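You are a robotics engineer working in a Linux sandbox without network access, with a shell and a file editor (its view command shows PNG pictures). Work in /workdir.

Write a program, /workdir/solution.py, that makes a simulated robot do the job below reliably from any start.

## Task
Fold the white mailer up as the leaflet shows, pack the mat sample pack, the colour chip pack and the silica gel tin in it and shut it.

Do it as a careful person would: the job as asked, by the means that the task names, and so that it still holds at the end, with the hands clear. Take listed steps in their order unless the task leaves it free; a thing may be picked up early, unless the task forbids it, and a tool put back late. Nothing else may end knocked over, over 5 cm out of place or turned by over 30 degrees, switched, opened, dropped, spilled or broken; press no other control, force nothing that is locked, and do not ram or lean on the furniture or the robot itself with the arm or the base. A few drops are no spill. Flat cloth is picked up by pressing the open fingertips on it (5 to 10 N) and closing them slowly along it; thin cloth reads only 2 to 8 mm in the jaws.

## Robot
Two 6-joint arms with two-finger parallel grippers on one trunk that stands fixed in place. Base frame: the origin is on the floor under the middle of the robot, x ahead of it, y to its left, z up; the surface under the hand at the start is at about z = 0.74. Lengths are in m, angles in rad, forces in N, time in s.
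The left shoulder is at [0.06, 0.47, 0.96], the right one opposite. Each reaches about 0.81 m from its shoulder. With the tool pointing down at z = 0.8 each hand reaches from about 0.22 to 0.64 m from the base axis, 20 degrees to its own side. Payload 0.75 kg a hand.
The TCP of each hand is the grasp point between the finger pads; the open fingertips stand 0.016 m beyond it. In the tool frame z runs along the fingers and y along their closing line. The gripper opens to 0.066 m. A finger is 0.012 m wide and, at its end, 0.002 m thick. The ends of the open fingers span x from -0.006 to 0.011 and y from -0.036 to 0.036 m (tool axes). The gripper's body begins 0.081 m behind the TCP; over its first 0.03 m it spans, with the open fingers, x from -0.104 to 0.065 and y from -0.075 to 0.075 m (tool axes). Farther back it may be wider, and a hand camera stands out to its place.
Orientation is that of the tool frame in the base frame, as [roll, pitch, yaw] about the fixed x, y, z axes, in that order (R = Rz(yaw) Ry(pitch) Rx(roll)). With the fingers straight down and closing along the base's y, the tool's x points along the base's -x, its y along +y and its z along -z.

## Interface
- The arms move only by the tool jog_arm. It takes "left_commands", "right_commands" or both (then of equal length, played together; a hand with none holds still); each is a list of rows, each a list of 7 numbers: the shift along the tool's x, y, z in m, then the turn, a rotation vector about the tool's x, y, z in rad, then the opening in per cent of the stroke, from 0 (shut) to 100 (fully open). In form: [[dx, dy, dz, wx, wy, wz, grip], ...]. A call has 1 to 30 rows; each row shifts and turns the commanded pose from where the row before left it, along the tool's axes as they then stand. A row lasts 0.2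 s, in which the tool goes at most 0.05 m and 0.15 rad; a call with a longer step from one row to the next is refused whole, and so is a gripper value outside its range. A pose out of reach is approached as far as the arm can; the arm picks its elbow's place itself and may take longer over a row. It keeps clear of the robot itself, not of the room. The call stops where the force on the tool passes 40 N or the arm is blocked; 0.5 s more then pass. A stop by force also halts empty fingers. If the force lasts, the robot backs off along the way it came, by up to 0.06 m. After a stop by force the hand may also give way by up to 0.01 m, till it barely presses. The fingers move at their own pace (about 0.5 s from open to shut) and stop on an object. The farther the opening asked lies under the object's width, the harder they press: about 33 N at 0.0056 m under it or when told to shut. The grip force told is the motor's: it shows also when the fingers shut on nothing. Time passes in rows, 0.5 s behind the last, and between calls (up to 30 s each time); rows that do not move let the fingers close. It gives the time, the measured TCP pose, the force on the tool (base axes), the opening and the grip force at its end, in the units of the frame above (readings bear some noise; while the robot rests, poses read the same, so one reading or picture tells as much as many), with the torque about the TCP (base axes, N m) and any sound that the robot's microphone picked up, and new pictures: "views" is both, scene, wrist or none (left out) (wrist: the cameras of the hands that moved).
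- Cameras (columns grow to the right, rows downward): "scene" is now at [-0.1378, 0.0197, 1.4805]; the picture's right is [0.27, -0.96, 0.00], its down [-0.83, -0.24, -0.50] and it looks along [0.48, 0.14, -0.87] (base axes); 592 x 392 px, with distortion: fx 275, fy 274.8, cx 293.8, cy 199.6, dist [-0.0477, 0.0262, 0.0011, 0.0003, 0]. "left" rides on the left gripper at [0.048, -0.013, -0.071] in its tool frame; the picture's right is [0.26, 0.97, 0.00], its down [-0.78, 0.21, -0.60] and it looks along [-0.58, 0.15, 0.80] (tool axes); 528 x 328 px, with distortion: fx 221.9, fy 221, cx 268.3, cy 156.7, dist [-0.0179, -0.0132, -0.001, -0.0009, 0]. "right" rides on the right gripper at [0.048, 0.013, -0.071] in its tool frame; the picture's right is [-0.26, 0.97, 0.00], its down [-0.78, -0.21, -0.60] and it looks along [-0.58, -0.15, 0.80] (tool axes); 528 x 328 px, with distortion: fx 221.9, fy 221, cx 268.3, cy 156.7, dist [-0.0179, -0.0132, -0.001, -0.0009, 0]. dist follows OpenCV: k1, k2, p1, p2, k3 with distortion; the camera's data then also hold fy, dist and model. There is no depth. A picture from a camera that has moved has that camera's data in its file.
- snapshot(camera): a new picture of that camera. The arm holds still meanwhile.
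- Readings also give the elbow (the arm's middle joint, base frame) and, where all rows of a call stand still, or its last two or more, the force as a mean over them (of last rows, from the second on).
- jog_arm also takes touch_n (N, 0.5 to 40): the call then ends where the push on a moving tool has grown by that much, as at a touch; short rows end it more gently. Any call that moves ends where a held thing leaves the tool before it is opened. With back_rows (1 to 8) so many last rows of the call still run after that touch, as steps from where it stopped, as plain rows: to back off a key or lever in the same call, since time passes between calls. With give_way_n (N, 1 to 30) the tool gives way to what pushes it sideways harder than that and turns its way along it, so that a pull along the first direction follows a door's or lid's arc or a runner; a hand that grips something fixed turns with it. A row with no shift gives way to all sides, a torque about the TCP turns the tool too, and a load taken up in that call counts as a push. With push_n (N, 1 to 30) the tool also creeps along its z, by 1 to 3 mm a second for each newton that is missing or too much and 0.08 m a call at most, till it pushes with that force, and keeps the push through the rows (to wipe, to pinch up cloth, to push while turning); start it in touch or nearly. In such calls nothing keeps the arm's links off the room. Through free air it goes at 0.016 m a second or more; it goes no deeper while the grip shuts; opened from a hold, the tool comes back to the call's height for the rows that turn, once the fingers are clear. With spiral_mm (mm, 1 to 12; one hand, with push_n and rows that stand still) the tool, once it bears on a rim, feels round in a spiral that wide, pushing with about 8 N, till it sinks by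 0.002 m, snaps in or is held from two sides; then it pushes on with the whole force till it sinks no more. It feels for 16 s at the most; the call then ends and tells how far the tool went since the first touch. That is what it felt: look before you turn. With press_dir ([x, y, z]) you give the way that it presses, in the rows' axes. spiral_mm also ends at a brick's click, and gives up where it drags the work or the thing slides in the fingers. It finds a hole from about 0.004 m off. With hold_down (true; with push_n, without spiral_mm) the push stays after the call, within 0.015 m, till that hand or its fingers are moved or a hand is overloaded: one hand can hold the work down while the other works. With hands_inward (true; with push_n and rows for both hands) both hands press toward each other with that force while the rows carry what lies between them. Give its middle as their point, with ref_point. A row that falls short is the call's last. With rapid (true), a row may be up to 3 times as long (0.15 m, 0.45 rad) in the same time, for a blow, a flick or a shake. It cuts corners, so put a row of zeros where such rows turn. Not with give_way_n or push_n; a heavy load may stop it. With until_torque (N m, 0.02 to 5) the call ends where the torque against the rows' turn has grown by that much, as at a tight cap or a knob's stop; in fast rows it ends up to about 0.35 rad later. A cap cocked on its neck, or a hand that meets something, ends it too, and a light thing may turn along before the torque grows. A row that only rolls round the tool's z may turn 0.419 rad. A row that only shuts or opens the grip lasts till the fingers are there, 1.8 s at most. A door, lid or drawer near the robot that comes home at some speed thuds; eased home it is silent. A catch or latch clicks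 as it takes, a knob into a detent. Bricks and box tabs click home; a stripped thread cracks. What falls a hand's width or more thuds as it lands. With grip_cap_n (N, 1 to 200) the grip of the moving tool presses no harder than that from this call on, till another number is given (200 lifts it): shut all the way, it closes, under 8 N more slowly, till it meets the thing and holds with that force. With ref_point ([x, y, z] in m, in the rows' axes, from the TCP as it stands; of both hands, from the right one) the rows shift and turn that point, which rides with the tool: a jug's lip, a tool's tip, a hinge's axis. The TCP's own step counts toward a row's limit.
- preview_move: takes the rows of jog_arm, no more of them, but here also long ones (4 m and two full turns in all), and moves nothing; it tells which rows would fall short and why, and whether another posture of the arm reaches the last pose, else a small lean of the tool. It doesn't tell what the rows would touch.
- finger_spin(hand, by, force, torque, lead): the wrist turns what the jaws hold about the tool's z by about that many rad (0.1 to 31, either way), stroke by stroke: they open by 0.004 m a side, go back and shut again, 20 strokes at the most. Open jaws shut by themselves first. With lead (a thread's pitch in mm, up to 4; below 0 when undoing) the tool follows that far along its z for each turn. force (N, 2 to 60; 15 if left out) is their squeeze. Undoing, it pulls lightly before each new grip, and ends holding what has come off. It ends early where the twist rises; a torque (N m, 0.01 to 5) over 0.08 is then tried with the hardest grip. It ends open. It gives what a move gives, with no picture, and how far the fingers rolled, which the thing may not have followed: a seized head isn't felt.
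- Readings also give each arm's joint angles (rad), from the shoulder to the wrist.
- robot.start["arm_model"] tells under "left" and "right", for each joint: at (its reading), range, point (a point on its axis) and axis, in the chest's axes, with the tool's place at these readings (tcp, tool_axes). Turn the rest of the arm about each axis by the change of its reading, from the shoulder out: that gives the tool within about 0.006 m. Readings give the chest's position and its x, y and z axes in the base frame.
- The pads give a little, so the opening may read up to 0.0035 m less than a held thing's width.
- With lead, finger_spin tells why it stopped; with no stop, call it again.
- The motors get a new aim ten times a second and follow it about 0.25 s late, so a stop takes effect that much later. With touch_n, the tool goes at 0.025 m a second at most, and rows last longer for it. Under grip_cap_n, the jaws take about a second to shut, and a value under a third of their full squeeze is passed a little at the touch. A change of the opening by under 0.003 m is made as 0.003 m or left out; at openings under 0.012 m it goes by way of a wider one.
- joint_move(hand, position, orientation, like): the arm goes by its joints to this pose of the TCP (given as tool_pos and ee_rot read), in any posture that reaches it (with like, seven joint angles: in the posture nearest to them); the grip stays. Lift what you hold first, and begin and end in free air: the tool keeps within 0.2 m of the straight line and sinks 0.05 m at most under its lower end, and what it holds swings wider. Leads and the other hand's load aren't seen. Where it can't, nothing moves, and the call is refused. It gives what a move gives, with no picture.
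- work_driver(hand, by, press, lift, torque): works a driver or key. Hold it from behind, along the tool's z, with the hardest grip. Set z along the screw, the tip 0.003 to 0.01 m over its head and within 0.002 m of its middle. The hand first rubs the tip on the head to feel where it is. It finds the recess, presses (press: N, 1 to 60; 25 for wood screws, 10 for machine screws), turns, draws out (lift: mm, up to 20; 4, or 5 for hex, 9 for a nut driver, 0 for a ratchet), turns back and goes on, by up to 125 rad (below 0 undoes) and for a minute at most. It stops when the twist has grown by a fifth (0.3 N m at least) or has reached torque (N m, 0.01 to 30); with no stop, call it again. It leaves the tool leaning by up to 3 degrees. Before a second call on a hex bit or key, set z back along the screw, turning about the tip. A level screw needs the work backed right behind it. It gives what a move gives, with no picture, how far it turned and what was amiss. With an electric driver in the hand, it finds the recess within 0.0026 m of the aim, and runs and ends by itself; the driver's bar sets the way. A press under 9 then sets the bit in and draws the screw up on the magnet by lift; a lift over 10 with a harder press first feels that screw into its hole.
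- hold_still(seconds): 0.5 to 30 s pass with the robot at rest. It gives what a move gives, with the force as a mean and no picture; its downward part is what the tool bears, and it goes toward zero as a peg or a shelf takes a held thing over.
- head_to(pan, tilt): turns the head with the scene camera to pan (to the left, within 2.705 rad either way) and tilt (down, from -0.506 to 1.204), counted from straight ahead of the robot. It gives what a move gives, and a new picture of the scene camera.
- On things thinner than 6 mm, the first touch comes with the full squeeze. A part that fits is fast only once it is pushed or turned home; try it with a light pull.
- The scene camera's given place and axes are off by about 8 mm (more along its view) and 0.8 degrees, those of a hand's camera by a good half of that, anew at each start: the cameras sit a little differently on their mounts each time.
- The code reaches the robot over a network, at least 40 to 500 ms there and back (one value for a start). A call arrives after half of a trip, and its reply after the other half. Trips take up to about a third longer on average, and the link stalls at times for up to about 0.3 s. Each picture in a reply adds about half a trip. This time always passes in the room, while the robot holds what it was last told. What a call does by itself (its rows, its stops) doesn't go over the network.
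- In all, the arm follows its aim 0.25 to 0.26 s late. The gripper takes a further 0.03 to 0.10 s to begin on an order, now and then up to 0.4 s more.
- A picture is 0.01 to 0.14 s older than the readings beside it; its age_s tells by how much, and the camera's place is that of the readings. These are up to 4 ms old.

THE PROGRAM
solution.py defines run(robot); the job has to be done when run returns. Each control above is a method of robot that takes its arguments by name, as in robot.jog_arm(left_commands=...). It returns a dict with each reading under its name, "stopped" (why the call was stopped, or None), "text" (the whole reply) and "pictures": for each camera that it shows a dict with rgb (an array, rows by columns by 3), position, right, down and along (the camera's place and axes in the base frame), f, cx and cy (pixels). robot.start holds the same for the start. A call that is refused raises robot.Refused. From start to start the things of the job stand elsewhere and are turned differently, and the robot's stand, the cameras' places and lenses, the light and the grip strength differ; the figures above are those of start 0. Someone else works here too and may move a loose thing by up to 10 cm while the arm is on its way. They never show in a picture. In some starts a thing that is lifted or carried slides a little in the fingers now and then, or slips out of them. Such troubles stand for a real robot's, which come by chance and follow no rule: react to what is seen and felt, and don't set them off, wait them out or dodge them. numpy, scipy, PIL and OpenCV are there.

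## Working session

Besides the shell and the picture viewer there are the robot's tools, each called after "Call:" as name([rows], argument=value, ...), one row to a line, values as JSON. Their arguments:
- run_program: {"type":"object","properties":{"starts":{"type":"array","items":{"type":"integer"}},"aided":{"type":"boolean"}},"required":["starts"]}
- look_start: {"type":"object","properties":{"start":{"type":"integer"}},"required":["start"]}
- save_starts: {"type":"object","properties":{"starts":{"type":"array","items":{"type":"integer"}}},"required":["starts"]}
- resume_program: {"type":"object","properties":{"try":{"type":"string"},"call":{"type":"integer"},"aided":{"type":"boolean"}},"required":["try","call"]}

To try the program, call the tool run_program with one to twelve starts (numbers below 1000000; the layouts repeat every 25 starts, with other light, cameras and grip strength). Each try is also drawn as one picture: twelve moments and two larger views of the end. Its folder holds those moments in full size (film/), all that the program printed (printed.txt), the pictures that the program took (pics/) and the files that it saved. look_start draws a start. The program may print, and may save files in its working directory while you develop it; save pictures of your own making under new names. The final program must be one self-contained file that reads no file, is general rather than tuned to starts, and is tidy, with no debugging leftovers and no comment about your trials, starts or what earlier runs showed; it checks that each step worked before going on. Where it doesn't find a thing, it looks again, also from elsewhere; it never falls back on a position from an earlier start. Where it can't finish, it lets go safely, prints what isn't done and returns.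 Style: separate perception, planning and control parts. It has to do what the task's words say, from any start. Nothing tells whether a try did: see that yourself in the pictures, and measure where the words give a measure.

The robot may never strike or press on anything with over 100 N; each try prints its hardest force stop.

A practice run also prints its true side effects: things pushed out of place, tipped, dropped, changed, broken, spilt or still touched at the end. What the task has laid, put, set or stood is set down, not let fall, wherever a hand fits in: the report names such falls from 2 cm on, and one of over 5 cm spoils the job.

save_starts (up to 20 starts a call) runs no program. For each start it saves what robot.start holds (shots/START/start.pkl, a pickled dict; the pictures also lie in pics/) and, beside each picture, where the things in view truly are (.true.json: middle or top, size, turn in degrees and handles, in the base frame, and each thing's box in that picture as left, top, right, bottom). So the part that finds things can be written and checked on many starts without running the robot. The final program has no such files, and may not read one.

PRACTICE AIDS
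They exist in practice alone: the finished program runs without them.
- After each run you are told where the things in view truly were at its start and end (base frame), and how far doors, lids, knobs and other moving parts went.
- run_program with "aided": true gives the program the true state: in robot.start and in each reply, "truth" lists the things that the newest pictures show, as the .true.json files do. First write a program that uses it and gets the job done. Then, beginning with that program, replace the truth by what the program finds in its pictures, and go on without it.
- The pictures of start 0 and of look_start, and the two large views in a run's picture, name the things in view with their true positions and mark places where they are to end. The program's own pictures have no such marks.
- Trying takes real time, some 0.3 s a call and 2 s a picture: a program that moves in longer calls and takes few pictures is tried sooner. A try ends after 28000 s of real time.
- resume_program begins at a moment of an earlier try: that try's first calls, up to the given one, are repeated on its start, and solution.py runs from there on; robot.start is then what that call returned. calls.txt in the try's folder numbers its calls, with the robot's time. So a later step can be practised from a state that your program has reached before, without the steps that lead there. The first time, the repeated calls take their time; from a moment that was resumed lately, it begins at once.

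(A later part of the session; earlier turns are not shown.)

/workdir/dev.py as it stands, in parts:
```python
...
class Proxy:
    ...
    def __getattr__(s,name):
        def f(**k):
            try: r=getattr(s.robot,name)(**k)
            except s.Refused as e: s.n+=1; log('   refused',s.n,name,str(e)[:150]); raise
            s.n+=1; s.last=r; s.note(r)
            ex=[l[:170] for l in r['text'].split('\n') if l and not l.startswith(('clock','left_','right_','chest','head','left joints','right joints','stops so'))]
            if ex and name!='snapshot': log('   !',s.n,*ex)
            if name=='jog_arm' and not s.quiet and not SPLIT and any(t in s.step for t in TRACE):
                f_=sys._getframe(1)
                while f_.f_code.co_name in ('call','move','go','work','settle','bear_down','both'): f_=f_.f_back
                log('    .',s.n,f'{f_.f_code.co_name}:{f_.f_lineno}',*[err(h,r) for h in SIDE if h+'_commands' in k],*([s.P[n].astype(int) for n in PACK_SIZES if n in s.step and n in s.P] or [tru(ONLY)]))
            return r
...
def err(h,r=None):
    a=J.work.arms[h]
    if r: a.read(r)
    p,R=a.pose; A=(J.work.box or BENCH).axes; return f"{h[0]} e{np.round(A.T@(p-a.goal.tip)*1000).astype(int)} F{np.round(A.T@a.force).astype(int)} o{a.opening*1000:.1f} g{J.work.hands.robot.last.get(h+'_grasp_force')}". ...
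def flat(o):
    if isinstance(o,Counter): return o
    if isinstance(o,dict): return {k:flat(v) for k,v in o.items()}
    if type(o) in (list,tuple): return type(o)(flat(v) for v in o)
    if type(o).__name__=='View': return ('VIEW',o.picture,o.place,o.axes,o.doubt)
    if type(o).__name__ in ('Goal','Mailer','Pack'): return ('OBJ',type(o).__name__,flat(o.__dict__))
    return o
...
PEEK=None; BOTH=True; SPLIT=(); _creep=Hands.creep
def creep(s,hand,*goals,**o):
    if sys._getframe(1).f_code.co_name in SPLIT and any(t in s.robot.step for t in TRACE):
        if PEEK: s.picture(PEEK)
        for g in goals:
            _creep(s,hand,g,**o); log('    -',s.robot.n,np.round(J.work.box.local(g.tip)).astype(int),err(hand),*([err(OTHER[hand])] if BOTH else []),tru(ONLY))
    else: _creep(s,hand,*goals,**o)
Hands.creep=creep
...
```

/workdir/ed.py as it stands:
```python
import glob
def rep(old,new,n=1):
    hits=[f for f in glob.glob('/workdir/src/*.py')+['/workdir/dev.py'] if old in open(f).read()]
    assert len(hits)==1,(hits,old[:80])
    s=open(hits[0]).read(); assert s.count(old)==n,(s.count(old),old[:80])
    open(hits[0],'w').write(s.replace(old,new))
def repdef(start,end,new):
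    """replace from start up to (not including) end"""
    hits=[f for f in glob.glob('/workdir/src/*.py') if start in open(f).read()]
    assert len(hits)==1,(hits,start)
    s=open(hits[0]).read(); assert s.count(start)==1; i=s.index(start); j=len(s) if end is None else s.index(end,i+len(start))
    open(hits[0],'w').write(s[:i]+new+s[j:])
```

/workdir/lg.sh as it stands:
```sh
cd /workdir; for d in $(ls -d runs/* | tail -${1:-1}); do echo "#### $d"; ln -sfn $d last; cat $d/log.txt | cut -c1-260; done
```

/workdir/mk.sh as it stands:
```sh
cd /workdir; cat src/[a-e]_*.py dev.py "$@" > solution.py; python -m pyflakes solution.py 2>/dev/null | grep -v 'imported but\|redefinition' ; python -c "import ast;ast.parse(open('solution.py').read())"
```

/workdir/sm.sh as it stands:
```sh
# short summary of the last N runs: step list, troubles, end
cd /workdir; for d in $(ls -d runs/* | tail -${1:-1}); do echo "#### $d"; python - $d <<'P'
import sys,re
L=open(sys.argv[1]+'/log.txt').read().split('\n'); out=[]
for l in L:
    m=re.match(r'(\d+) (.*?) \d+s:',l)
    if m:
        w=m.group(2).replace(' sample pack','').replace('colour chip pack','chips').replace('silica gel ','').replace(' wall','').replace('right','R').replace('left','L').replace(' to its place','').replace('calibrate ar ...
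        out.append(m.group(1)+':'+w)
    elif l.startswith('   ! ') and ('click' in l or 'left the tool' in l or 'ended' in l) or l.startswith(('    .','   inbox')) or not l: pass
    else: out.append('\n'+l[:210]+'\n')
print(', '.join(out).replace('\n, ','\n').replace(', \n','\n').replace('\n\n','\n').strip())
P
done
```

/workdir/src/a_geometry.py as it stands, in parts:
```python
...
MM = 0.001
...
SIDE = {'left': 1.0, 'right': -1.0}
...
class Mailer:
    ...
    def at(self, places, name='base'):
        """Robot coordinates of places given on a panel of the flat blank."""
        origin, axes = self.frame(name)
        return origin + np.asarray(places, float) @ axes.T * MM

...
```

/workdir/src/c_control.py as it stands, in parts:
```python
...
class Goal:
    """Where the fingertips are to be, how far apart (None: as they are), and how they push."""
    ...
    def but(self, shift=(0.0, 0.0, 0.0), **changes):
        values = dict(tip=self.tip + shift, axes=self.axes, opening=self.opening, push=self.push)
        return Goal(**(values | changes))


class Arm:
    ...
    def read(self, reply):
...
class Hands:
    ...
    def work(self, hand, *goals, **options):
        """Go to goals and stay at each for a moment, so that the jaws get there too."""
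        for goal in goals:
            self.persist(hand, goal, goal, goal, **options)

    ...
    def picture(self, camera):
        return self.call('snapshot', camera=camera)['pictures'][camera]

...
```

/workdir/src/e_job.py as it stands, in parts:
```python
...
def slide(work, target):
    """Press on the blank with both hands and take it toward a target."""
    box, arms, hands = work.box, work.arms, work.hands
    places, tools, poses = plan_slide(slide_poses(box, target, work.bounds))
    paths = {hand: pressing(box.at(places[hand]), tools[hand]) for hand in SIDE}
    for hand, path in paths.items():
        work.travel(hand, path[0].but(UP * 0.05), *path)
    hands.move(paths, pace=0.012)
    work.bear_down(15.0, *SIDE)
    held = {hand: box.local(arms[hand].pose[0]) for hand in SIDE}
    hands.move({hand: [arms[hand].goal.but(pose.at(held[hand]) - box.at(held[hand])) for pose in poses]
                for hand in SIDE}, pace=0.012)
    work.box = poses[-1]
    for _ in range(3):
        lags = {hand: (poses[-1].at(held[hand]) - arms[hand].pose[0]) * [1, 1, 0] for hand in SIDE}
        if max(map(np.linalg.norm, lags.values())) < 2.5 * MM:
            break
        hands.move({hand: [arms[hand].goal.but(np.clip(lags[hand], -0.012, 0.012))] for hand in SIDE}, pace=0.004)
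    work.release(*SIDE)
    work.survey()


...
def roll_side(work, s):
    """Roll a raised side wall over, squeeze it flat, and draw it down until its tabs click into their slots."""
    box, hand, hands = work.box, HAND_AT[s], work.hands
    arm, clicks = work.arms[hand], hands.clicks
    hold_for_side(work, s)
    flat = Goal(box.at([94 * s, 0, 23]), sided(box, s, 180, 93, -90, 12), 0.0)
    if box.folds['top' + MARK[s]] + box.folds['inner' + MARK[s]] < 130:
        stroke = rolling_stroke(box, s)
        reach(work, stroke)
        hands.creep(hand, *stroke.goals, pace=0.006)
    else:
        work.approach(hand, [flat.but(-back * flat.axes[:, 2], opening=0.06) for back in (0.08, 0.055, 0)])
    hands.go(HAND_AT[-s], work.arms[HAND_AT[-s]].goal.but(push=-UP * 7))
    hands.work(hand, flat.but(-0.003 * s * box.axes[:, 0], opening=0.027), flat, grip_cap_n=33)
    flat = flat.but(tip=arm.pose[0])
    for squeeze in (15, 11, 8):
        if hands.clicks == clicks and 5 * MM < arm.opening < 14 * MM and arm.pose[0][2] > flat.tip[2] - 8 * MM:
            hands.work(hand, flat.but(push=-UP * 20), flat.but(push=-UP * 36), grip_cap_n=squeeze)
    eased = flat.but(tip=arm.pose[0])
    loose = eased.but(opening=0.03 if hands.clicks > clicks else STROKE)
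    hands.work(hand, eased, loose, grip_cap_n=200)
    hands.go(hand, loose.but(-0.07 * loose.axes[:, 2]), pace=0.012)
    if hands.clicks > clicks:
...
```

```bash
cd /workdir; sh sm.sh 12
```

```text
#### runs/113_start10
0:cal, 18:set aside mat, 32:set aside tin, 48:slide mailer, 61:cal at bench, 87:start L, 116:start R, 143:start front, 173:slide mailer
   MOVED 201 white  [366.   1. 742. -90.   0.] -> [358.   1. 752. -90.  11.]
191:prop back, 231:slide mailer, 249:raise front, 284:raise front, 321:raise back, 362:raise back, 409:turn L ears in, 492:turn R ears in, 572:squares, 607:raise L side, 645:squares, 672:lock L side
   TROUBLE 744 the right hand does not reach all the way swing_lid:2269 travel:1634 l e[1 0 0] F[1 2 14] o8.5 g24.7 r e[0 -1 0] F[-1 2 0] o66.0 g0.0 [420,3,-86,t0] B=88 BE+=84 F=88 FE+=80 i+=16 w+=5
735:bend lid back, 748:find mailer again, 756:slide mailer, 775:bend lid back, 802:raise R side
   MOVED 878 white  [415.   2. 742. -90.   0.] -> [423.   3. 741. -88.   0.]
839:lock R side, 901:pack mat, 926:pack chips, 950:pack tin, 975:set lid upR, 1001:turn wings in, 1030:bend tuck flap, 1058:shut lid, 1112:press lid home
END None
final [423,1,-89,t0] B=91 F=89 lid=91 tuck=88 w+=89 w-=89 [427.  -1. 751.  91.   0.] [427.   2. 767. -89.   0.] [427.  -3. 783.  89.   0.]
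calls 1132 time 1334 cpu 135
#### runs/113_start14
0:cal, 18:set aside chips, 35:set aside mat, 53:set aside tin, 71:slide mailer, 82:cal at bench, 108:start L, 134:start L, 163:start R, 192:start front, 219:prop back, 259:raise front
   MOVED 315 white  [415.   2. 741. -90.   0.] -> [423.   7. 742. -85.   1.]
294:raise front, 334:raise front
   TROUBLE 374 the right hand does not reach all the way raise_back:2169 reach:2116 travel:1634 l e[0 0 0] F[3 2 22] o0.0 g24.2 r e[0 -1 -1] F[-1 3 0] o66.0 g0.1 [426,9,-83,t0] B=40 F=88 FE+=-16 FE-=-16 i+=16 i
368:raise back, 378:find mailer again, 387:slide mailer, 408:raise back
   MOVED 483 white  [423.   7. 742. -85.   1.] -> [411.   4. 742. -91.   0.]
449:raise back, 495:turn L ears in, 578:turn R ears in, 660:squares, 696:raise L side, 733:squares, 760:lock L side, 822:bend lid back, 852:raise R side
   MOVED 941 white  [411.   4. 742. -91.   0.] -> [419.   2. 741. -91.   0.]
889:lock R side, 953:pack mat, 978:pack chips, 1004:pack tin, 1030:set lid upR, 1059:turn wings in, 1088:bend tuck flap, 1119:shut lid, 1177:press lid home
END None
final [419,-3,-92,t0] B=91 F=89 lid=92 tuck=88 w+=89 w-=89 [421. -10. 751. -91.   0.] [423. -16. 767. -89.   0.] [425. -14. 783. -91.   0.]
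calls 1198 time 1375 cpu 135
#### runs/113_start16
0:cal, 18:set aside mat, 35:set aside tin, 53:slide mailer
   ! 72 stopped in row 6 (right hand): the force on the tool passed its limit at 40 N (the readings are from after the stop); the commanded pose is now the measured one
   TROUBLE 72 a move ended early: stopped in row 6 (right hand): the force on the tool passed its limit at 40 N (the readings are from slide:2025 l e[0 0 0] F[5 -4 2] o0.0 g23.4 r e[0 0 0] F[-2 -2 -1] o0.0 g0.1
66:slide mailer, 80:find mailer again, 83:slide mailer, 95:slide mailer, 108:cal at bench, 134:start L, 161:start R, 189:start front, 218:slide mailer
   MOVED 247 white  [411.   0. 741. -93.   0.] -> [403.   0. 752. -91.  12.]
237:prop back, 277:slide mailer
   MOVED 299 white  [415.   2. 741. -92.   0.] -> [423.  -1. 741. -91.   0.]
295:raise front, 330:raise front, 370:raise front, 405:raise back, 446:raise back, 492:turn L ears in, 573:turn R ears in, 653:squares, 689:raise L side, 728:squares
   MOVED 804 white  [423.  -1. 741. -91.   0.] -> [427.  -9. 741. -89.   0.]
754:lock L side, 817:bend lid back, 847:raise R side, 884:lock R side, 947:pack mat, 972:pack chips, 997:pack tin, 1019:set lid upR, 1046:turn wings in, 1074:bend tuck flap, 1103:shut lid, 1157:press lid home
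END None
final [429,-9,-89,t0] B=91 F=89 lid=92 tuck=88 w+=89 w-=89 [430. -11. 751. -88.   0.] [433. -14. 767.  92.   0.] [434. -12. 783.  92.   0.]
calls 1178 time 1312 cpu 136
#### runs/113_start18
0:cal, 18:set aside mat, 38:set aside tin, 56:slide mailer, 69:cal at bench, 95:start L, 122:start R, 151:start front, 182:prop back, 222:slide mailer
   MOVED 257 white  [406.   7. 741. -90.   0.] -> [414.   8. 742. -89.   0.]
240:raise front, 276:raise front, 314:raise back, 355:raise back, 401:turn L ears in, 482:turn R ears in, 562:squares, 598:raise L side, 635:squares, 660:lock L side, 720:bend lid back, 750:raise R side, 787:lock R side, 852:pack mat, 875:pack chips, 899:pack tin, 923:set lid upR, 949:turn wings in, 979:bend tuck flap, 1007:shut lid, 1063:press lid home
END None
final [420,2,-87,t0] B=91 F=89 lid=92 tuck=88 w+=89 w-=89 [422.  -1. 751.  93.   0.] [423.   0. 767. -88.   0.] [422.   2. 783. -87.   0.]
calls 1086 time 1314 cpu 127
#### runs/113_start19
0:cal, 18:set aside mat, 32:slide mailer, 45:cal at bench, 71:start L, 100:start R, 129:start front, 158:start front, 185:slide mailer, 205:prop back, 246:slide mailer, 264:raise front, 301:raise front, 339:raise back, 379:raise back, 426:turn L ears in, 508:turn R ears in, 588:squares, 626:raise L side, 664:squares, 691:lock L side, 743:lock L side, 804:bend lid back, 832:raise R side, 869:lock R side
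   MOVED 963 white  [419.   1. 741. -90.   0.] -> [421.  11. 742. -90.   0.]
922:lock R side, 975:lock R side, 1036:pack mat, 1063:pack chips, 1089:pack tin, 1113:set lid upR, 1140:turn wings in, 1169:bend tuck flap, 1200:shut lid, 1254:press lid home
END None
final [420,9,-89,t0] B=91 F=89 lid=91 tuck=88 w+=89 w-=89 [422.   6. 751.  91.   0.] [423.   8. 767. -88.   0.] [423.  12. 783. -89.   0.]
calls 1277 time 1515 cpu 153
#### runs/113_start23
0:cal, 20:set aside mat, 34:set aside chips, 45:find chips, 50:set aside chips, 64:set aside tin, 80:slide mailer, 93:cal at bench, 119:start L, 146:start R, 174:start front, 202:prop back, 242:raise front, 278:raise front
   MOVED 322 white  [411.  -1. 742. -90.   0.] -> [419.   3. 741. -84.   0.]
318:raise back, 360:raise back, 407:turn L ears in, 490:turn R ears in, 568:squares, 605:raise L side, 644:squares, 682:lock L side
   MOVED 791 white  [419.   3. 741. -84.   0.] -> [416.  11. 741. -84.   0.]
736:lock L side
   TROUBLE 808 the right hand does not reach all the way swing_lid:2269 travel:1634 l e[1 0 0] F[1 2 21] o8.9 g22.1 r e[0 -1 0] F[-1 1 1] o65.9 g0.0 [417,10,-84,t0] B=88 BE+=84 F=88 FE+=82 i+=16 w+=6
801:bend lid back, 812:find mailer again, 820:slide mailer, 839:bend lid back, 869:raise R side, 907:lock R side, 959:lock R side
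   MOVED 1051 white  [416.   0. 742. -88.   0.] -> [421.   9. 741. -88.   0.]
1012:lock R side, 1071:pack mat, 1095:pack chips, 1117:pack tin, 1141:set lid upR, 1167:turn wings in, 1196:bend tuck flap, 1224:shut lid, 1279:press lid home
END None
final [423,6,-87,t0] B=91 F=89 lid=91 tuck=88 w+=89 w-=89 [425.   4. 751.  93.   0.] [425.   5. 767. -87.   0.] [426.   8. 783. -86.   0.]
calls 1299 time 1544 cpu 162
#### runs/113_start25
0:cal, 22:set aside chips, 36:set aside mat, 54:set aside tin, 70:slide mailer, 83:cal at bench, 109:slide mailer, 127:start L, 156:start R, 186:start front, 217:start front, 247:start front
   MOVED 280 white  [413.   0. 741. -96.   0.] -> [421.  -1. 751. -89.  10.]
276:prop back, 317:raise front, 354:raise front, 394:raise front, 429:raise back, 469:raise back, 515:turn L ears in, 600:turn R ears in, 682:squares, 721:raise L side, 760:squares, 786:lock L side, 850:bend lid back, 878:raise R side, 915:lock R side, 979:pack mat, 1002:pack chips, 1028:pack tin, 1052:set lid upR, 1079:turn wings in, 1108:bend tuck flap, 1136:shut lid, 1191:press lid home
END None
final [418,-8,-88,t0] B=91 F=89 lid=91 tuck=88 w+=89 w-=89 [419.  -9. 751. -88.   0.] [422. -10. 767. -87.   0.] [421.  -8. 783. -87.   0.]
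calls 1213 time 1361 cpu 141
#### runs/113_start27
0:cal, 18:set aside chips, 34:set aside tin, 49:slide mailer, 62:cal at bench, 88:slide mailer, 106:start L, 134:start R, 161:start front, 190:slide mailer, 210:prop back, 250:slide mailer
   MOVED 284 white  [419.  -4. 741. -90.   0.] -> [427.  -3. 744. -88.   2.]
   ! 284 stopped in row 1 (left hand): the force on the tool passed its limit at 40 N (the readings are from after the stop); the commanded pose is now the measured one
   TROUBLE 284 a move ended early: stopped in row 1 (left hand): the force on the tool passed its limit at 40 N (the readings are from  raise_front:2157 overbend:2124 creep:2615 creep:1044 persist:1056 l e[0 0 
268:raise front, 292:find mailer again, 299:slide mailer, 317:raise front, 354:raise front, 393:raise back
   MOVED 468 white  [427.  -3. 744. -88.   2.] -> [418.  -2. 742. -88.   0.]
434:raise back, 480:turn L ears in, 561:turn R ears in, 640:squares, 679:raise L side, 717:squares, 744:lock L side
   MOVED 815 white  [418.  -2. 742. -88.   0.] -> [426.  -8. 742. -88.   0.]
809:bend lid back, 837:raise R side, 874:lock R side, 934:pack mat
   MOVED 961 colour [302. 320. 748.   1.   0.] -> [279. 294. 748.   6.   0.]
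   TROUBLE 961 the colour chip pack is not where it was put_in:1959 pick_up:1884 look_at_pack:1819 l e[-1 1 0] F[0 0 1] o66.0 gNone r e[0 0 0] F[0 2 1] o66.0 gNone [429,-7,-88,t0] B=89 F=89 lid=-35 w+=6
955:pack chips, 965:find mailer again, 973:find chips
   MOVED 991 colour [279. 294. 748.   6.   0.] -> [296. 305. 748.  37.   0.]
   TROUBLE 991 a move ended early: stopped in row 8 (left hand): the held thing left the tool; the commanded pose is now the measured o set_aside:1941 carry:1908 l e[0 0 0] F[-1 -1 0] o9.6 g0.0 r e[0 0 0] F[-1 
978:set aside chips, 995:find mailer again, 1003:find chips, 1008:pack chips
   TROUBLE 1047 a move ended early: stopped in row 5 (left hand): the held thing left the tool; the commanded pose is now the measured o put_in:1963 carry:1908 l e[0 0 0] F[0 -2 1] o0.0 g0.4 r e[0 0 0] F[0 0 0]
1034:pack tin, 1051:find mailer again, 1060:find tin
   TROUBLE 1077 a move ended early: stopped (left hand): the held thing left the tool; the commanded pose is now the measured one put_in:1963 carry:1907 travel:1638 jump:1005 l e[0 0 0] F[0 0 -2] o13.6 g0.1 r e
1065:pack tin, 1081:find mailer again, 1100:find tin, 1105:pack tin, 1131:set lid upR, 1170:turn wings in, 1208:bend tuck flap, 1236:shut lid, 1290:press lid home
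END None
final [430,-15,-87,t0] B=91 F=89 lid=91 tuck=88 w+=89 w-=89 [433. -16. 751.  93.   0.] [433. -18. 767.  93.   0.] [435. -18. 783. -87.   0.]
calls 1310 time 1562 cpu 161
#### runs/113_start29
0:cal, 18:set aside chips, 32:set aside mat, 49:slide mailer, 62:cal at bench, 88:start L, 114:start R, 143:start front, 172:prop back, 214:raise front
   MOVED 279 white  [408.   2. 742. -89.   0.] -> [416.   4. 741. -85.   0.]
249:raise front, 289:raise back, 329:raise back, 375:turn L ears in, 458:turn R ears in, 537:squares, 573:raise L side, 611:squares, 647:lock L side
   MOVED 719 white  [416.   4. 741. -85.   0.] -> [411.  -4. 741. -87.   0.]
709:bend lid back, 736:raise R side, 774:lock R side, 834:pack mat, 861:pack chips, 886:pack tin, 911:set lid upR, 937:turn wings in, 964:bend tuck flap, 992:shut lid, 1046:press lid home
END None
final [417,-5,-84,t0] B=91 F=89 lid=91 tuck=88 w+=89 w-=89 [419.  -7. 751. -84.   0.] [419.  -5. 767. -84.   0.] [419.  -1. 783.  96.   0.]
calls 1069 time 1253 cpu 128
#### runs/113_start30
0:cal
   MOVED 24 silica [ 358.  313.  748. -143.    0.] -> [ 316.  310.  748. -147.    0.]
   MOVED 25 silica [ 316.  310.  748. -147.    0.] -> [ 272.  308.  748. -151.    0.]
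   TROUBLE 25 the silica gel tin is not where it was set_aside:1940 pick_up:1884 look_at_pack:1819 l e[0 1 1] F[1 0 3] o65.9 gNone r e[0 0 -1] F[-1 2 0] o65.9 gNone [268,29,-99,t0] 
20:set aside tin, 29:find mailer again, 31:find tin, 34:set aside tin, 49:set aside mat, 67:set aside chips, 85:slide mailer, 98:slide mailer, 109:cal at bench, 135:start L, 162:start R, 188:start R, 215:start front, 245:slide mailer, 265:prop back, 305:slide mailer, 325:raise front
   MOVED 380 white  [408.   8. 741. -91.   0.] -> [416.   5. 742. -89.   0.]
362:raise front, 402:raise back, 445:raise back, 491:turn L ears in, 574:turn R ears in, 655:squares, 692:raise L side, 730:squares, 757:lock L side, 819:bend lid back, 849:raise R side, 886:lock R side, 948:pack mat, 969:pack chips, 991:pack tin, 1012:set lid upR, 1038:turn wings in, 1068:bend tuck flap, 1096:shut lid, 1149:press lid home
END None
final [417,0,-88,t0] B=91 F=89 lid=91 tuck=88 w+=89 w-=89 [421.  -6. 751.  92.   0.] [422. -10. 767. -88.   0.] [421. -11. 783.  91.   0.]
calls 1172 time 1423 cpu 135
#### runs/113_start31
0:cal, 18:set aside chips
   MOVED 37 silica [ 550.  212.  748. -124.    0.] -> [ 491.  222.  748. -114.    0.]
   MOVED 38 silica [ 491.  222.  748. -114.    0.] -> [ 473.  224.  748. -114.    0.]
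   TROUBLE 38 the silica gel tin is not where it was set_aside:1940 pick_up:1884 look_at_pack:1819 l e[1 0 1] F[0 0 1] o66.0 gNone r e[2 -1 0] F[-1 0 0] o66.0 gNone [356,-43,-142,t0] 
33:set aside tin, 42:find mailer again, 44:find tin, 47:set aside tin, 64:slide mailer, 77:slide mailer, 90:cal at bench, 116:slide mailer, 134:start L, 162:start R, 188:start front, 216:prop back, 257:raise front, 294:raise front, 332:raise back
   MOVED 377 white  [406.   1. 741. -95.   0.] -> [409.   9. 742. -88.   0.]
371:raise back, 417:turn L ears in, 499:turn R ears in, 579:squares, 617:raise L side, 655:squares, 682:lock L side, 745:bend lid back, 774:raise R side, 811:lock R side, 873:pack mat, 894:pack chips, 919:pack tin
   MOVED 951 white  [409.   9. 742. -88.   0.] -> [401.   5. 742. -90.   0.]
941:set lid upR, 967:turn wings in, 996:bend tuck flap, 1025:shut lid, 1077:press lid home
END None
final [399,3,-91,t0] B=91 F=89 lid=91 tuck=88 w+=89 w-=89 [401.   3. 751. -91.   0.] [404.   1. 767.  90.   0.] [405.   3. 783.  90.   0.]
calls 1098 time 1297 cpu 139
#### runs/113_start46
0:cal, 18:set aside mat, 35:set aside chips, 51:slide mailer, 64:cal at bench, 90:start L, 117:start R, 144:start front, 172:prop back, 212:slide mailer, 232:raise front, 266:raise front, 304:raise back, 346:raise back, 393:turn L ears in, 476:turn R ears in, 556:squares, 597:raise L side, 635:squares
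   MOVED 701 white  [413.   3. 741. -91.   0.] -> [413.  -5. 741. -90.   0.]
662:lock L side, 725:bend lid back, 755:raise R side, 792:lock R side, 851:pack mat, 875:pack chips, 898:pack tin, 927:set lid upR, 954:turn wings in, 981:bend tuck flap, 1012:shut lid, 1066:press lid home
END None
final [416,-5,-91,t0] B=91 F=89 lid=91 tuck=88 w+=89 w-=89 [418.  -3. 751. -91.   0.] [420.  -2. 767. -90.   0.] [420.   0. 783. -90.   0.]
calls 1087 time 1292 cpu 133
```

```bash
cd /workdir; ls runs/113_start27/ | grep -v "pkl" ; ls runs/113_start27/film; ls v | head -50
```

```text
calls.txt
film
film.png
log.txt
pics
printed.txt
solution.py
00_0s.png
01_72s.png
02_154s.png
03_312s.png
04_609s.png
05_840s.png
06_1038s.png
07_1418s.png
08_1867s.png
09_2125s.png
10_2343s.png
11_2493s.png
a.png
b.png
m.png
m0.png
m1.png
m2.png
```

View /workdir/runs/113_start27/film.png

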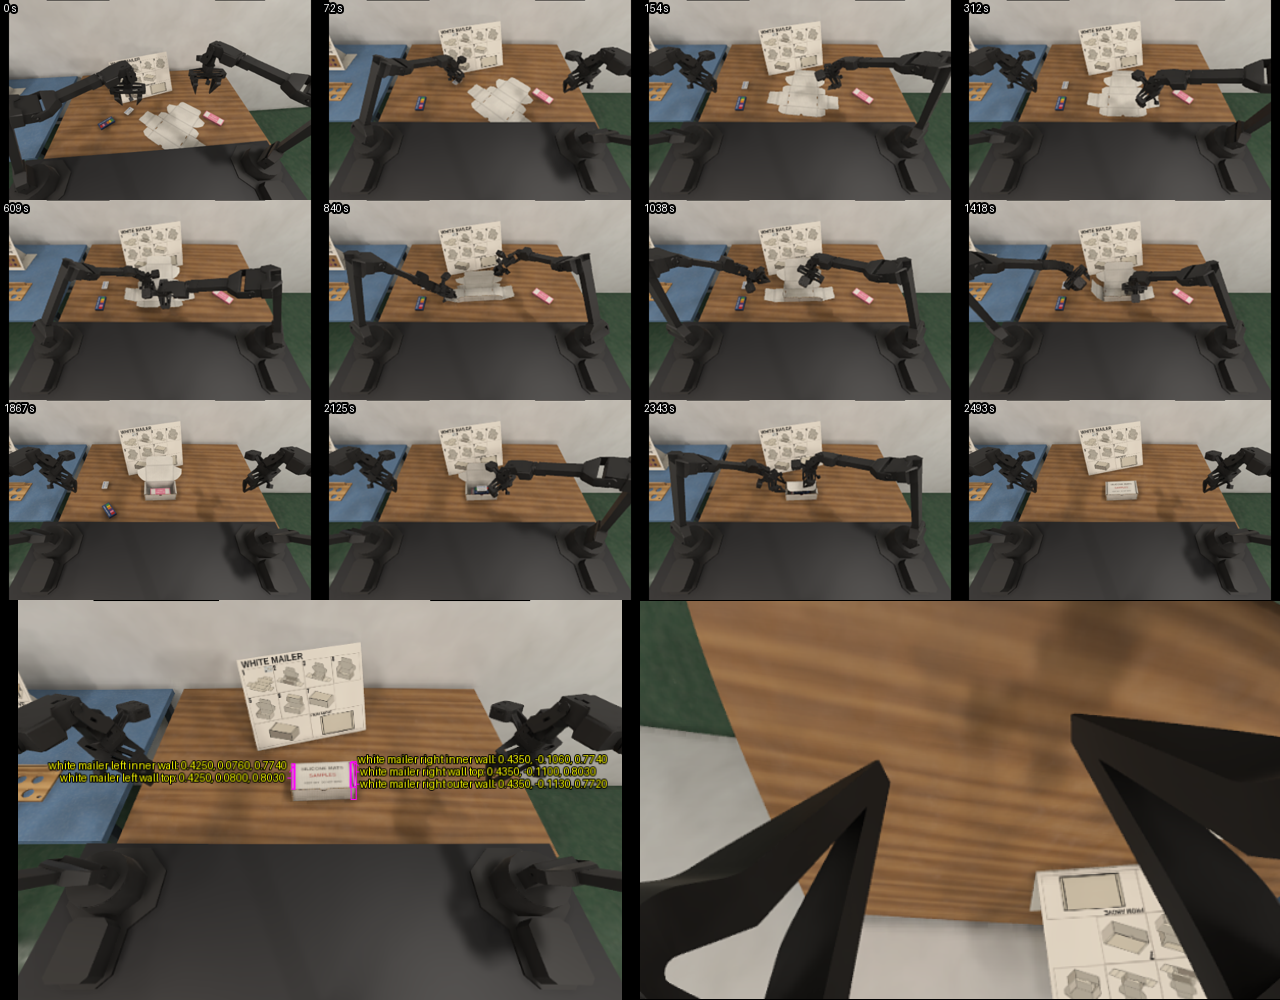

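```bash
cd /workdir; for s in 19 23; do grep -h "lock \|side wall\|square\|^   ! " runs/113_start$s/log.txt | sed 's/; the commanded.*//' | cut -c1-230; done; sed -n '/^def raising_stroke/,/^def holding/p' src/d_planning.py; sed -n '/^class Stroke/,/^def flap_stroke/p' src/d_planning.py
```

```text
588 square walls 44s:  [417,2,-89,t0] B=89 BE+=86 BE-=82 F=87 FE+=84 FE-=81 i+=15 i-=16 w+=7 | d(-3,0,-0) w+:0 694/1077
626 raise left side wall 42s:  [417,2,-89,t0] B=86 BE+=86 BE-=83 F=83 FE+=84 FE-=81 i+=15 i-=18 o-=50 w+=7 | d(-3,-0,-0) w+:0 744/1038
664 square walls 25s:  [417,2,-89,t0] B=86 BE+=86 BE-=83 F=86 FE+=84 FE-=83 i+=15 i-=18 o-=48 w+=7 | d(-3,0,-1) w+:0 462/790
691 lock left side wall 61s:  [416,4,-89,t0] B=86 BE+=86 BE-=83 F=86 FE+=83 FE-=83 i+=15 i-=46 o-=52 t-=58 w+=7 | d(-3,0,-0) w+:0 i-:53 526/855
   ! 784 heard: click, click
743 lock left side wall 54s:  [418,2,-89,t0] B=88 BE+=86 F=88 FE+=83 i+=15 w+=7 | d(-4,0,-1) w+:0 i-:93 632/995
832 raise right side wall 47s:  [420,1,-89,t0] B=88 BE+=86 F=88 FE+=85 i+=18 lid=-36 o+=50 w+=6 | d(-4,0,-0) w+:0 647/1003
869 lock right side wall 57s:  [419,5,-90,t0] B=88 BE+=86 F=88 FE+=85 i+=43 lid=-35 o+=52 t+=58 w+=6 | d(-4,0,-0) w+:0 i+:54 466/827
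   ! 951 stopped in row 1 (right hand): the held thing left the tool
922 lock right side wall 63s:  [424,14,-89,t0] B=88 BE+=86 F=88 FE+=85 i+=53 lid=-35 o+=52 t+=59 w+=6 | d(-3,-1,0) w+:0 497/822
   ! 1017 heard: click, click
975 lock right side wall 56s:  [425,12,-90,t0] B=89 F=89 lid=-34 w+=6 | d(-3,1,-0) w+:0 572/945
568 square walls 42s:  [413,1,-86,t0] B=89 BE+=84 BE-=82 F=86 FE+=83 FE-=77 i+=16 i-=16 w+=6 | d(4,1,0)  774/1058
605 raise left side wall 48s:  [413,1,-86,t0] B=85 BE+=84 BE-=82 F=80 FE+=83 FE-=78 i+=16 i-=18 o-=50 w+=6 | d(5,-0,-0)  797/1055
644 square walls 40s:  [414,2,-86,t0] B=88 BE+=84 BE-=84 F=85 FE+=83 FE-=81 i+=16 i-=18 o-=46 w+=6 | d(4,0,0)  767/1065
682 lock left side wall 56s:  [414,6,-85,t0] B=86 BE+=84 BE-=83 F=85 FE+=82 FE-=83 i+=16 i-=59 o-=51 t-=58 w+=6 | d(4,-0,-1) t-:70 i-:47 655/957
   ! 780 heard: click, click
736 lock left side wall 55s:  [416,11,-84,t0] B=88 BE+=84 F=88 FE+=82 i+=16 w+=6 | d(2,-1,-0) i-:93 647/1008
869 raise right side wall 46s:  [416,1,-89,t0] B=88 BE+=85 F=88 FE+=85 i+=18 lid=-36 o+=50 w+=6 | d(3,-0,0)  600/1028
907 lock right side wall 55s:  [415,-1,-89,t0] B=88 BE+=85 F=88 FE+=85 i+=41 lid=-35 o+=52 t+=58 w+=6 | d(3,0,0) i+:53 506/837
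   ! 984 stopped in row 1 (right hand): the held thing left the tool
959 lock right side wall 54s:  [419,5,-88,t0] B=88 BE+=85 F=88 FE+=85 i+=54 lid=-35 o+=52 t+=58 w+=6 | d(2,0,0) i+:49 530/857
   ! 1053 heard: click, click
1012 lock right side wall 54s:  [421,8,-88,t0] B=89 F=89 lid=-34 w+=6 | d(4,1,-0) i+:93 591/939
def raising_stroke(box, s):
    """Scoop a side wall up with the outer finger."""
    outer, top, inner = side_names(s)
    stroke, bent = Stroke(HAND_AT[s], outer, box.axes @ [0.02 * s, 0, 0]), box.folds[inner]
    for _, *folds, depth, elevation, roll, lean, opening in blend(
            (0, 0, 0, bent, 0.4 * bent, 67, -70, 2, 60), (25, 12, 6, max(bent, 27), 14, 66, -72, 6, 60),
            (100, 90, 8, 29, 22, 65, -78, 10, 50)):
        shape, axes = box.folded(dict(zip((outer, top, inner), folds))), sided(box, s, 180, elevation, roll, lean)
        goal = on_face(shape, inner, ((224.7 - depth) * s, 0), axes, opening * MM,
                       [finger_toward(axes, s * box.axes[:, 0])])
        stroke.add(shape, inner, goal, outer, 3.5 * np.clip(2 - folds[0] / 15, 0, 1))
    return stroke


def rolling_stroke(box, s):
    """Push a raised side wall over and down with the inner finger, while the outer one backs it.

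    The finger starts close to the narrow top panel, so that its crease gives before the inner wall's.
    """
    names, outward = side_names(s), s * box.axes[:, 0]
    rest = [box.folds[name] for name in names]
    stroke = Stroke(HAND_AT[s], names[0], 0.02 * outer_normal(box, names[2]))
    for _, *folds, reach, elevation, roll, slack, force in blend(
            (0, *rest, 11, 68, -48, 25, 0), (40, 89, rest[1] + 3, rest[2] + 4, 8, 65, -68, 15, 2),
            (65, 91, 25, 32, 7, 65, -76, 10, 12), (125, 90, 90, 40, 8, 68, -84, 5, 11),
            (150, 90, 90, 58, 28, 79, -90, 4, 4), (170, 90, 86, 75, 42, 91, -90, 4, 2)):
        shape = box.folded(dict(zip(names, np.maximum(folds, rest))))
        axes = sided(box, s, 180, elevation, roll, 12)
        side = finger_toward(axes, -outward)
        pusher = on_face(shape, names[2], ((166.2 + reach) * s, 0), axes, 0.0, [side]).tip
        across, normal = -side * axes[:, 1], outer_normal(shape, names[0])
        room = (shape.at([130 * s, 0, 0], names[0]) - pusher) @ normal + slack * MM
        opening = np.clip(room / max(across @ normal, 0.1), 0.013, STROKE)
        stroke.add(shape, names[2], Goal(pusher + across * opening / 2, axes, opening), names[2])
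        push = -force * outer_normal(shape, names[2])
        stroke.goals[-1].push = push - outward * max(push @ outward, 0)
    return stroke


def holding(shape, name, place, heading, flip, opening=0.0, tilt=0.0):
class Stroke:
    """A fingertip's way while it bends a crease: goals with the folds that they are to bring about."""

    def __init__(self, hand, crease, away):
        self.hand, self.crease, self.away = hand, crease, away
        self.folds, self.goals = [], []

    def add(self, shape, name, goal, crease=None, squeeze=0.0):
        """Append a goal; its push grows over the first degrees to what makes the crease give."""
        self.folds.append(shape.folds[self.crease])
        share = min(1.0, (self.folds[-1] - self.folds[0]) / 25)
        if name in ('front', 'back'):       # folded this far, a wall has to bend its ears back as well
            share += np.interp(self.folds[-1], (134, 144), (0, 2))
        along = shape.frame(name)[1] @ PANELS[name].outward
        self.goals.append(goal.but(push=0.85 * share * push_on(shape, name, goal.tip, crease or self.crease)
                                   - squeeze * along))

    def way_in(self):
        first = self.goals[0].but(push=np.zeros(3))
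        return [first.but(self.away + UP * 0.07), first.but(self.away + UP * 0.015), first.but(self.away), first]

    def way_back(self):
        """Back along the way until the flap has sprung back."""
        rest = resting(self.folds[-1])
        return [goal.but(push=goal.push * np.clip((fold - rest) / (self.folds[-1] - rest), 0, 1))
                for fold, goal in zip(self.folds[::-1], self.goals[::-1]) if fold > rest - 22][1::2]


def stretch(keys, start, end, step=7.0):
    """Rows for folds from start to end, the other numbers read off between the key rows."""
    keys, folds = np.array(keys, float), np.r_[start, spaced(start, end, step)]
    return np.column_stack([folds] + [np.interp(folds, keys[:, 0], column) for column in keys.T[1:]])


def flap_stroke(box, s, crease, name, keys, start, end, away, squeeze=0.0):
```

```bash
cd /workdir; python - <<'E'
s=open('dev.py').read()
s=s.replace("in ('call','move','go','work','settle','bear_down','both')","in ('call','move','go','work','settle','bear_down','both','persist','creep')")
s=s.replace("    else: _creep(s,hand,*goals,**o)","    else:\n        if PEEK and any(t in s.robot.step for t in TRACE): s.picture(PEEK)\n        _creep(s,hand,*goals,**o)")
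s=s.replace("""f'{f_.f_code.co_name}:{f_.f_lineno}',*[err(h,r) for h in SIDE if h+'_commands' in k],""","""f'{f_.f_code.co_name}:{f_.f_lineno}',*[err(h,r) for h in SIDE if h+'_commands' in k or BOTH],""")
open('dev.py','w').write(s)
E
cat > exp.py <<'E'
RESUME=[('113_start19',869),('113_start23',907)]; STEPS=1; TRACE=('lock',); SPLIT=(); BOTH=False; PEEK='scene'; ONLY=('outer+','top+','inner+')
E
sh mk.sh exp.py
```

```text
(no output)
```

Call:
resume_program(try="113_start19", call=869, aided=true)

```text
start 19: the program ran to its end; ended at 1680 s after 53 calls; force stops 0; side effects: none; picture: runs/114_start19/film.png
truly, at the start (base frame, m): white mailer middle [0.326, 0.087, 0.741], turned -80.0 degrees; mat sample pack middle [0.456, -0.218, 0.748], turned 65.0 degrees; white mailer inside top [0.33, 0.088, 0.743], turned -80.0 degrees; colour chip pack middle [0.255, 0.383, 0.748], turned -162.0 degrees; silica gel tin middle [0.454, 0.344, 0.748], turned 165.0 degrees; white mailer right outer wall middle [0.349, -0.04, 0.741], turned to -0.0 degrees (shut 90.0, open 0.0); white mailer right back ear middle [0.427, -0.014, 0.741], turned to 0.0 degrees (shut 90.0, open 0.0); white mailer right wall top middle [0.355, -0.073, 0.741], turned to 0.0 degrees (shut 90.0, open 0.0); white mailer right front ear middle [0.267, -0.044, 0.741], turned to -0.0 degrees (shut 90.0, open 0.0); white mailer back wall middle [0.408, 0.102, 0.741], turned to -0.0 degrees (shut 90.0, open 0.0); white mailer right inner wall middle [0.361, -0.106, 0.741], turned to 0.0 degrees (shut 90.0, open 0.0); white mailer front wall middle [0.244, 0.072, 0.741], turned to 0.0 degrees (shut 90.0, open 0.0); white mailer right lid wing middle [0.508, 0.01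, 0.741], turned to 0.0 degrees (shut 90.0, open 0.0); white mailer lid middle [0.488, 0.117, 0.741], turned to -0.0 degrees (shut 90.0, open 0.0); white mailer left inner wall middle [0.29, 0.28, 0.741], turned to 0.0 degrees (shut 90.0, open 0.0); white mailer left wall top middle [0.296, 0.247, 0.741], turned to 0.0 degrees (shut 90.0, open 0.0)
truly, at the end (base frame, m): white mailer middle [0.419, -0.004, 0.741], turned -89.0 degrees; mat sample pack middle [0.434, -0.372, 0.748], turned -180.0 degrees; white mailer inside top [0.423, -0.004, 0.743], turned -89.0 degrees; colour chip pack middle [0.255, 0.383, 0.748], turned -162.0 degrees; silica gel tin middle [0.454, 0.344, 0.748], turned 165.0 degrees; white mailer right inner wall middle [0.421, -0.111, 0.81], turned to 42.5 degrees (shut 90.0, open 0.0); white mailer left wall top middle [0.417, 0.091, 0.803], turned to 82.0 degrees (shut 90.0, open 0.0); white mailer right front ear middle [0.39, -0.101, 0.771], turned to 85.2 degrees (shut 90.0, open 0.0); white mailer left front ear middle [0.387, 0.091, 0.771], turned to 89.4 degrees (shut 90.0, open 0.0); white mailer right wall top middle [0.421, -0.138, 0.793], turned to 57.9 degrees (shut 90.0, open 0.0); white mailer front wall middle [0.366, -0.005, 0.772], turned to 88.4 degrees (shut 90.0, open 0.0); white mailer left inner wall middle [0.417, 0.088, 0.773], turned to 97.3 degrees (shut 90.0, open 0.0); white mailer left outer wall middle [0.417, 0.095, 0.772], turned to 89.6 degrees (shut 90.0, open 0.0); white mailer right outer wall middle [0.421, -0.121, 0.766], turned to 51.9 degrees (shut 90.0, open 0.0); white mailer right back ear middle [0.451, -0.099, 0.771], turned to 86.4 degrees (shut 90.0, open 0.0); white mailer right lid wing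 middle [0.504, -0.111, 0.845], turned to 5.5 degrees (shut 90.0, open 0.0)
truly, parts that move: white mailer right outer wall turns from 90 (shut) to 0 (open) degrees: -0 at the start, -0.2 to 90.4 on the way, 51.9 at the end; white mailer right back ear turns from 90 (shut) to 0 (open) degrees: 0 at the start, -27.8 to 144.8 on the way, 86.4 at the end; white mailer right wall top turns from 90 (shut) to 0 (open) degrees: 0 at the start, 0 to 98.9 on the way, 57.9 at the end; white mailer right front ear turns from 90 (shut) to 0 (open) degrees: -0 at the start, -23.2 to 140.3 on the way, 85.2 at the end; white mailer back wall turns from 90 (shut) to 0 (open) degrees: -0 at the start, -0.3 to 148.2 on the way, 88.1 at the end; white mailer right inner wall turns from 90 (shut) to 0 (open) degrees: 0 at the start, 0 to 85.9 on the way, 42.5 at the end; white mailer front wall turns from 90 (shut) to 0 (open) degrees: 0 at the start, 0 to 144.7 on the way, 88.4 at the end; white mailer right lid wing turns from 90 (shut) to 0 (open) degrees: 0 at the start, 0 to 20.1 on the way, 5.5 at the end
```

```bash
cd /workdir; sh lg.sh 1 | tail -44
```

```text
#### runs/114_start19
    . 872 hold:1669 l e[0 2 2] F[0 0 1] o65.7 g0.1 [420,1,-89,t0] i+~18 o+~50
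    . 873 hold:1670 l e[-1 2 2] F[-1 -1 4] o65.4 g0.1 [420,0,-89,t0] i+~18 o+~50
    . 874 hold:1671 l e[0 0 0] F[3 1 7] o65.7 g0.2 [420,0,-89,t0] i+~18 o+~50
    . 875 hold:1671 l e[0 0 0] F[0 1 15] o66.1 g0.3 [420,0,-89,t0] i+~18 o+~50
    . 877 reach:2117 r e[-1 1 0] F[0 2 1] o13.3 g0.0 [420,0,-89,t0] i+=18 o+=50
    . 878 reach:2119 r e[1 0 -1] F[1 -3 0] o13.3 g0.0 [420,0,-89,t0] i+=18 o+=52
    . 880 roll_side:2234 r e[1 0 -1] F[2 -3 1] o13.3 g0.0 [420,0,-89,t0] i+=18 o+=52
    . 881 roll_side:2234 r e[0 1 -1] F[1 -1 -3] o13.3 g0.2 [420,0,-89,t0] i+=18 o+=60
    . 882 roll_side:2234 r e[0 1 0] F[2 -2 1] o17.1 g0.1 [420,0,-89,t0] i+=18 o+=66
    . 883 roll_side:2234 r e[-1 0 1] F[3 -3 1] o22.0 g0.1 [420,0,-89,t0] i+=19 o+=72 t+=3
    . 884 roll_side:2234 r e[0 0 1] F[3 -2 0] o22.0 g0.0 [420,0,-89,t0] i+=19 o+=78 t+=3
    . 885 roll_side:2234 r e[-1 -1 0] F[2 -3 1] o19.0 g0.1 [420,0,-89,t0] i+=19 o+=85 t+=3
    . 886 roll_side:2234 r e[0 -1 0] F[4 -2 2] o18.6 g0.1 [420,0,-89,t0] i+=19 o+=90 t+=5
    . 887 roll_side:2234 r e[1 -1 0] F[5 -3 4] o18.6 g0.2 [420,0,-89,t0] i+=22 o+=90 t+=8
    . 888 roll_side:2234 r e[1 0 0] F[5 -2 5] o18.6 g0.1 [420,0,-89,t0] i+=26 o+=90 t+=11
    . 889 roll_side:2234 r e[0 0 -1] F[6 -2 4] o18.6 g0.1 [420,0,-89,t0] i+=30 o+=90 t+=22
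    . 890 roll_side:2234 r e[1 0 0] F[5 -1 7] o19.4 g0.2 [420,0,-89,t0] i+=31 o+=90 t+=26
    . 891 roll_side:2234 r e[2 -1 0] F[4 -1 7] o22.0 g0.5 [420,1,-89,t0] i+=31 o+=90 t+=33
    . 892 roll_side:2234 r e[2 0 0] F[4 -1 8] o22.4 g0.7 [420,1,-89,t0] i+=31 o+=90 t+=38
    . 893 roll_side:2234 r e[2 -1 0] F[2 -2 7] o22.8 g2.0 [420,1,-89,t0] i+=31 o+=90 t+=45
    . 894 roll_side:2234 r e[2 -1 0] F[2 -2 7] o22.8 g2.1 [420,1,-89,t0] i+=31 o+=90 t+=53
    . 895 roll_side:2234 r e[2 -1 0] F[2 -2 7] o22.8 g1.7 [420,1,-89,t0] i+=31 o+=90 t+=61
    . 896 roll_side:2234 r e[2 -1 -1] F[2 -2 5] o22.8 g1.1 [420,1,-89,t0] i+=30 o+=90 t+=72
    . 897 roll_side:2234 r e[2 -1 -1] F[1 -1 6] o22.4 g1.5 [420,1,-89,t0] i+=28 o+=90 t+=82
    . 898 roll_side:2234 r e[3 -1 -2] F[1 0 6] o22.4 g1.0 [420,1,-89,t0] i+=28 o+=90 t+=95
    . 899 roll_side:2234 r e[2 -1 -1] F[2 -3 5] o22.4 g1.0 [420,1,-89,t0] i+=27 o+=90 t+=98
    . 900 roll_side:2234 r e[0 -1 0] F[2 -2 4] o25.8 g0.3 [420,1,-89,t0] i+=26 o+=90 t+=99
    . 901 roll_side:2234 r e[-2 0 1] F[3 -3 4] o25.8 g0.6 [420,1,-89,t0] i+=30 o+=90 t+=99
    . 902 roll_side:2234 r e[-2 0 2] F[2 -3 4] o29.3 g0.4 [420,1,-89,t0] i+=33 o+=90 t+=99
    . 903 roll_side:2234 r e[-2 0 2] F[2 -2 4] o29.3 g1.2 [420,1,-89,t0] i+=38 o+=90 t+=99
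    . 904 roll_side:2234 r e[-2 1 3] F[2 -1 3] o29.3 g0.8 [420,1,-89,t0] i+=43 o+=90 t+=99
    . 905 roll_side:2234 r e[-2 2 2] F[3 -2 2] o28.9 g0.5 [421,1,-89,t0] i+=52 o+=89 t+=98
    . 906 roll_side:2234 r e[-3 0 3] F[3 -3 3] o28.9 g0.5 [421,1,-89,t0] i+=54 o+=89 t+=98
    . 907 roll_side:2237 l e[0 0 0] F[3 2 1] o65.7 g0.0 [421,1,-89,t0] i+=58 o+=89 t+=98
    . 908 roll_side:2238 r e[-2 0 3] F[2 -2 3] o26.2 g0.8 [421,1,-89,t0] i+=59 o+=89 t+=98
    . 909 roll_side:2238 r e[-4 1 3] F[-3 1 0] o19.8 g17.9 [421,1,-89,t0] i+=76 o+=89 t+=89
    . 910 roll_side:2245 r e[0 1 3] F[6 -3 2] o17.9 g13.9 [422,2,-89,t1] i+=86 o+=90 t+=80
    . 911 roll_side:2245 r e[-3 1 3] F[3 -3 2] o65.4 g0.0 [422,0,-88,t0] i+=60 o+=86 t+=77
    . 912 roll_side:2246 r e[0 -1 -3] F[0 0 -3] o65.4 g0.0 [419,-4,-89,t0] i+=42 o+=52 t+=58
    . 913 release:1676 l e[0 0 -2] F[1 1 -3] o65.7 g0.1 [419,-4,-89,t0] i+=42 o+=52 t+=58
869 lock right side wall 47s:  [419,-4,-89,t0] B=88 BE+=86 F=88 FE+=85 i+=42 lid=-35 o+=52 t+=58 w+=6 | d(-5,2,-0) w+:0 t+:82 i+:16 461/808
stop before lock the right side wall 922
calls 922 time 47 cpu 9
```

```bash
cd /workdir; python - <<'E'
from ed import *
rep("flat = Goal(box.at([94 * s, 0, 23]), sided","flat = Goal(box.at([94 * s, 0, 13]), sided")
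rep("""    hands.work(hand, flat.but(-0.003 * s * box.axes[:, 0], opening=0.027), flat, grip_cap_n=33)
""","""    for _ in range(3):
        if arm.opening > 14 * MM:
            hands.work(hand, flat.but(-0.006 * s * box.axes[:, 0], opening=0.03), flat, flat, grip_cap_n=33)
""")
E
sh mk.sh exp.py
```

```text
(no output)
```

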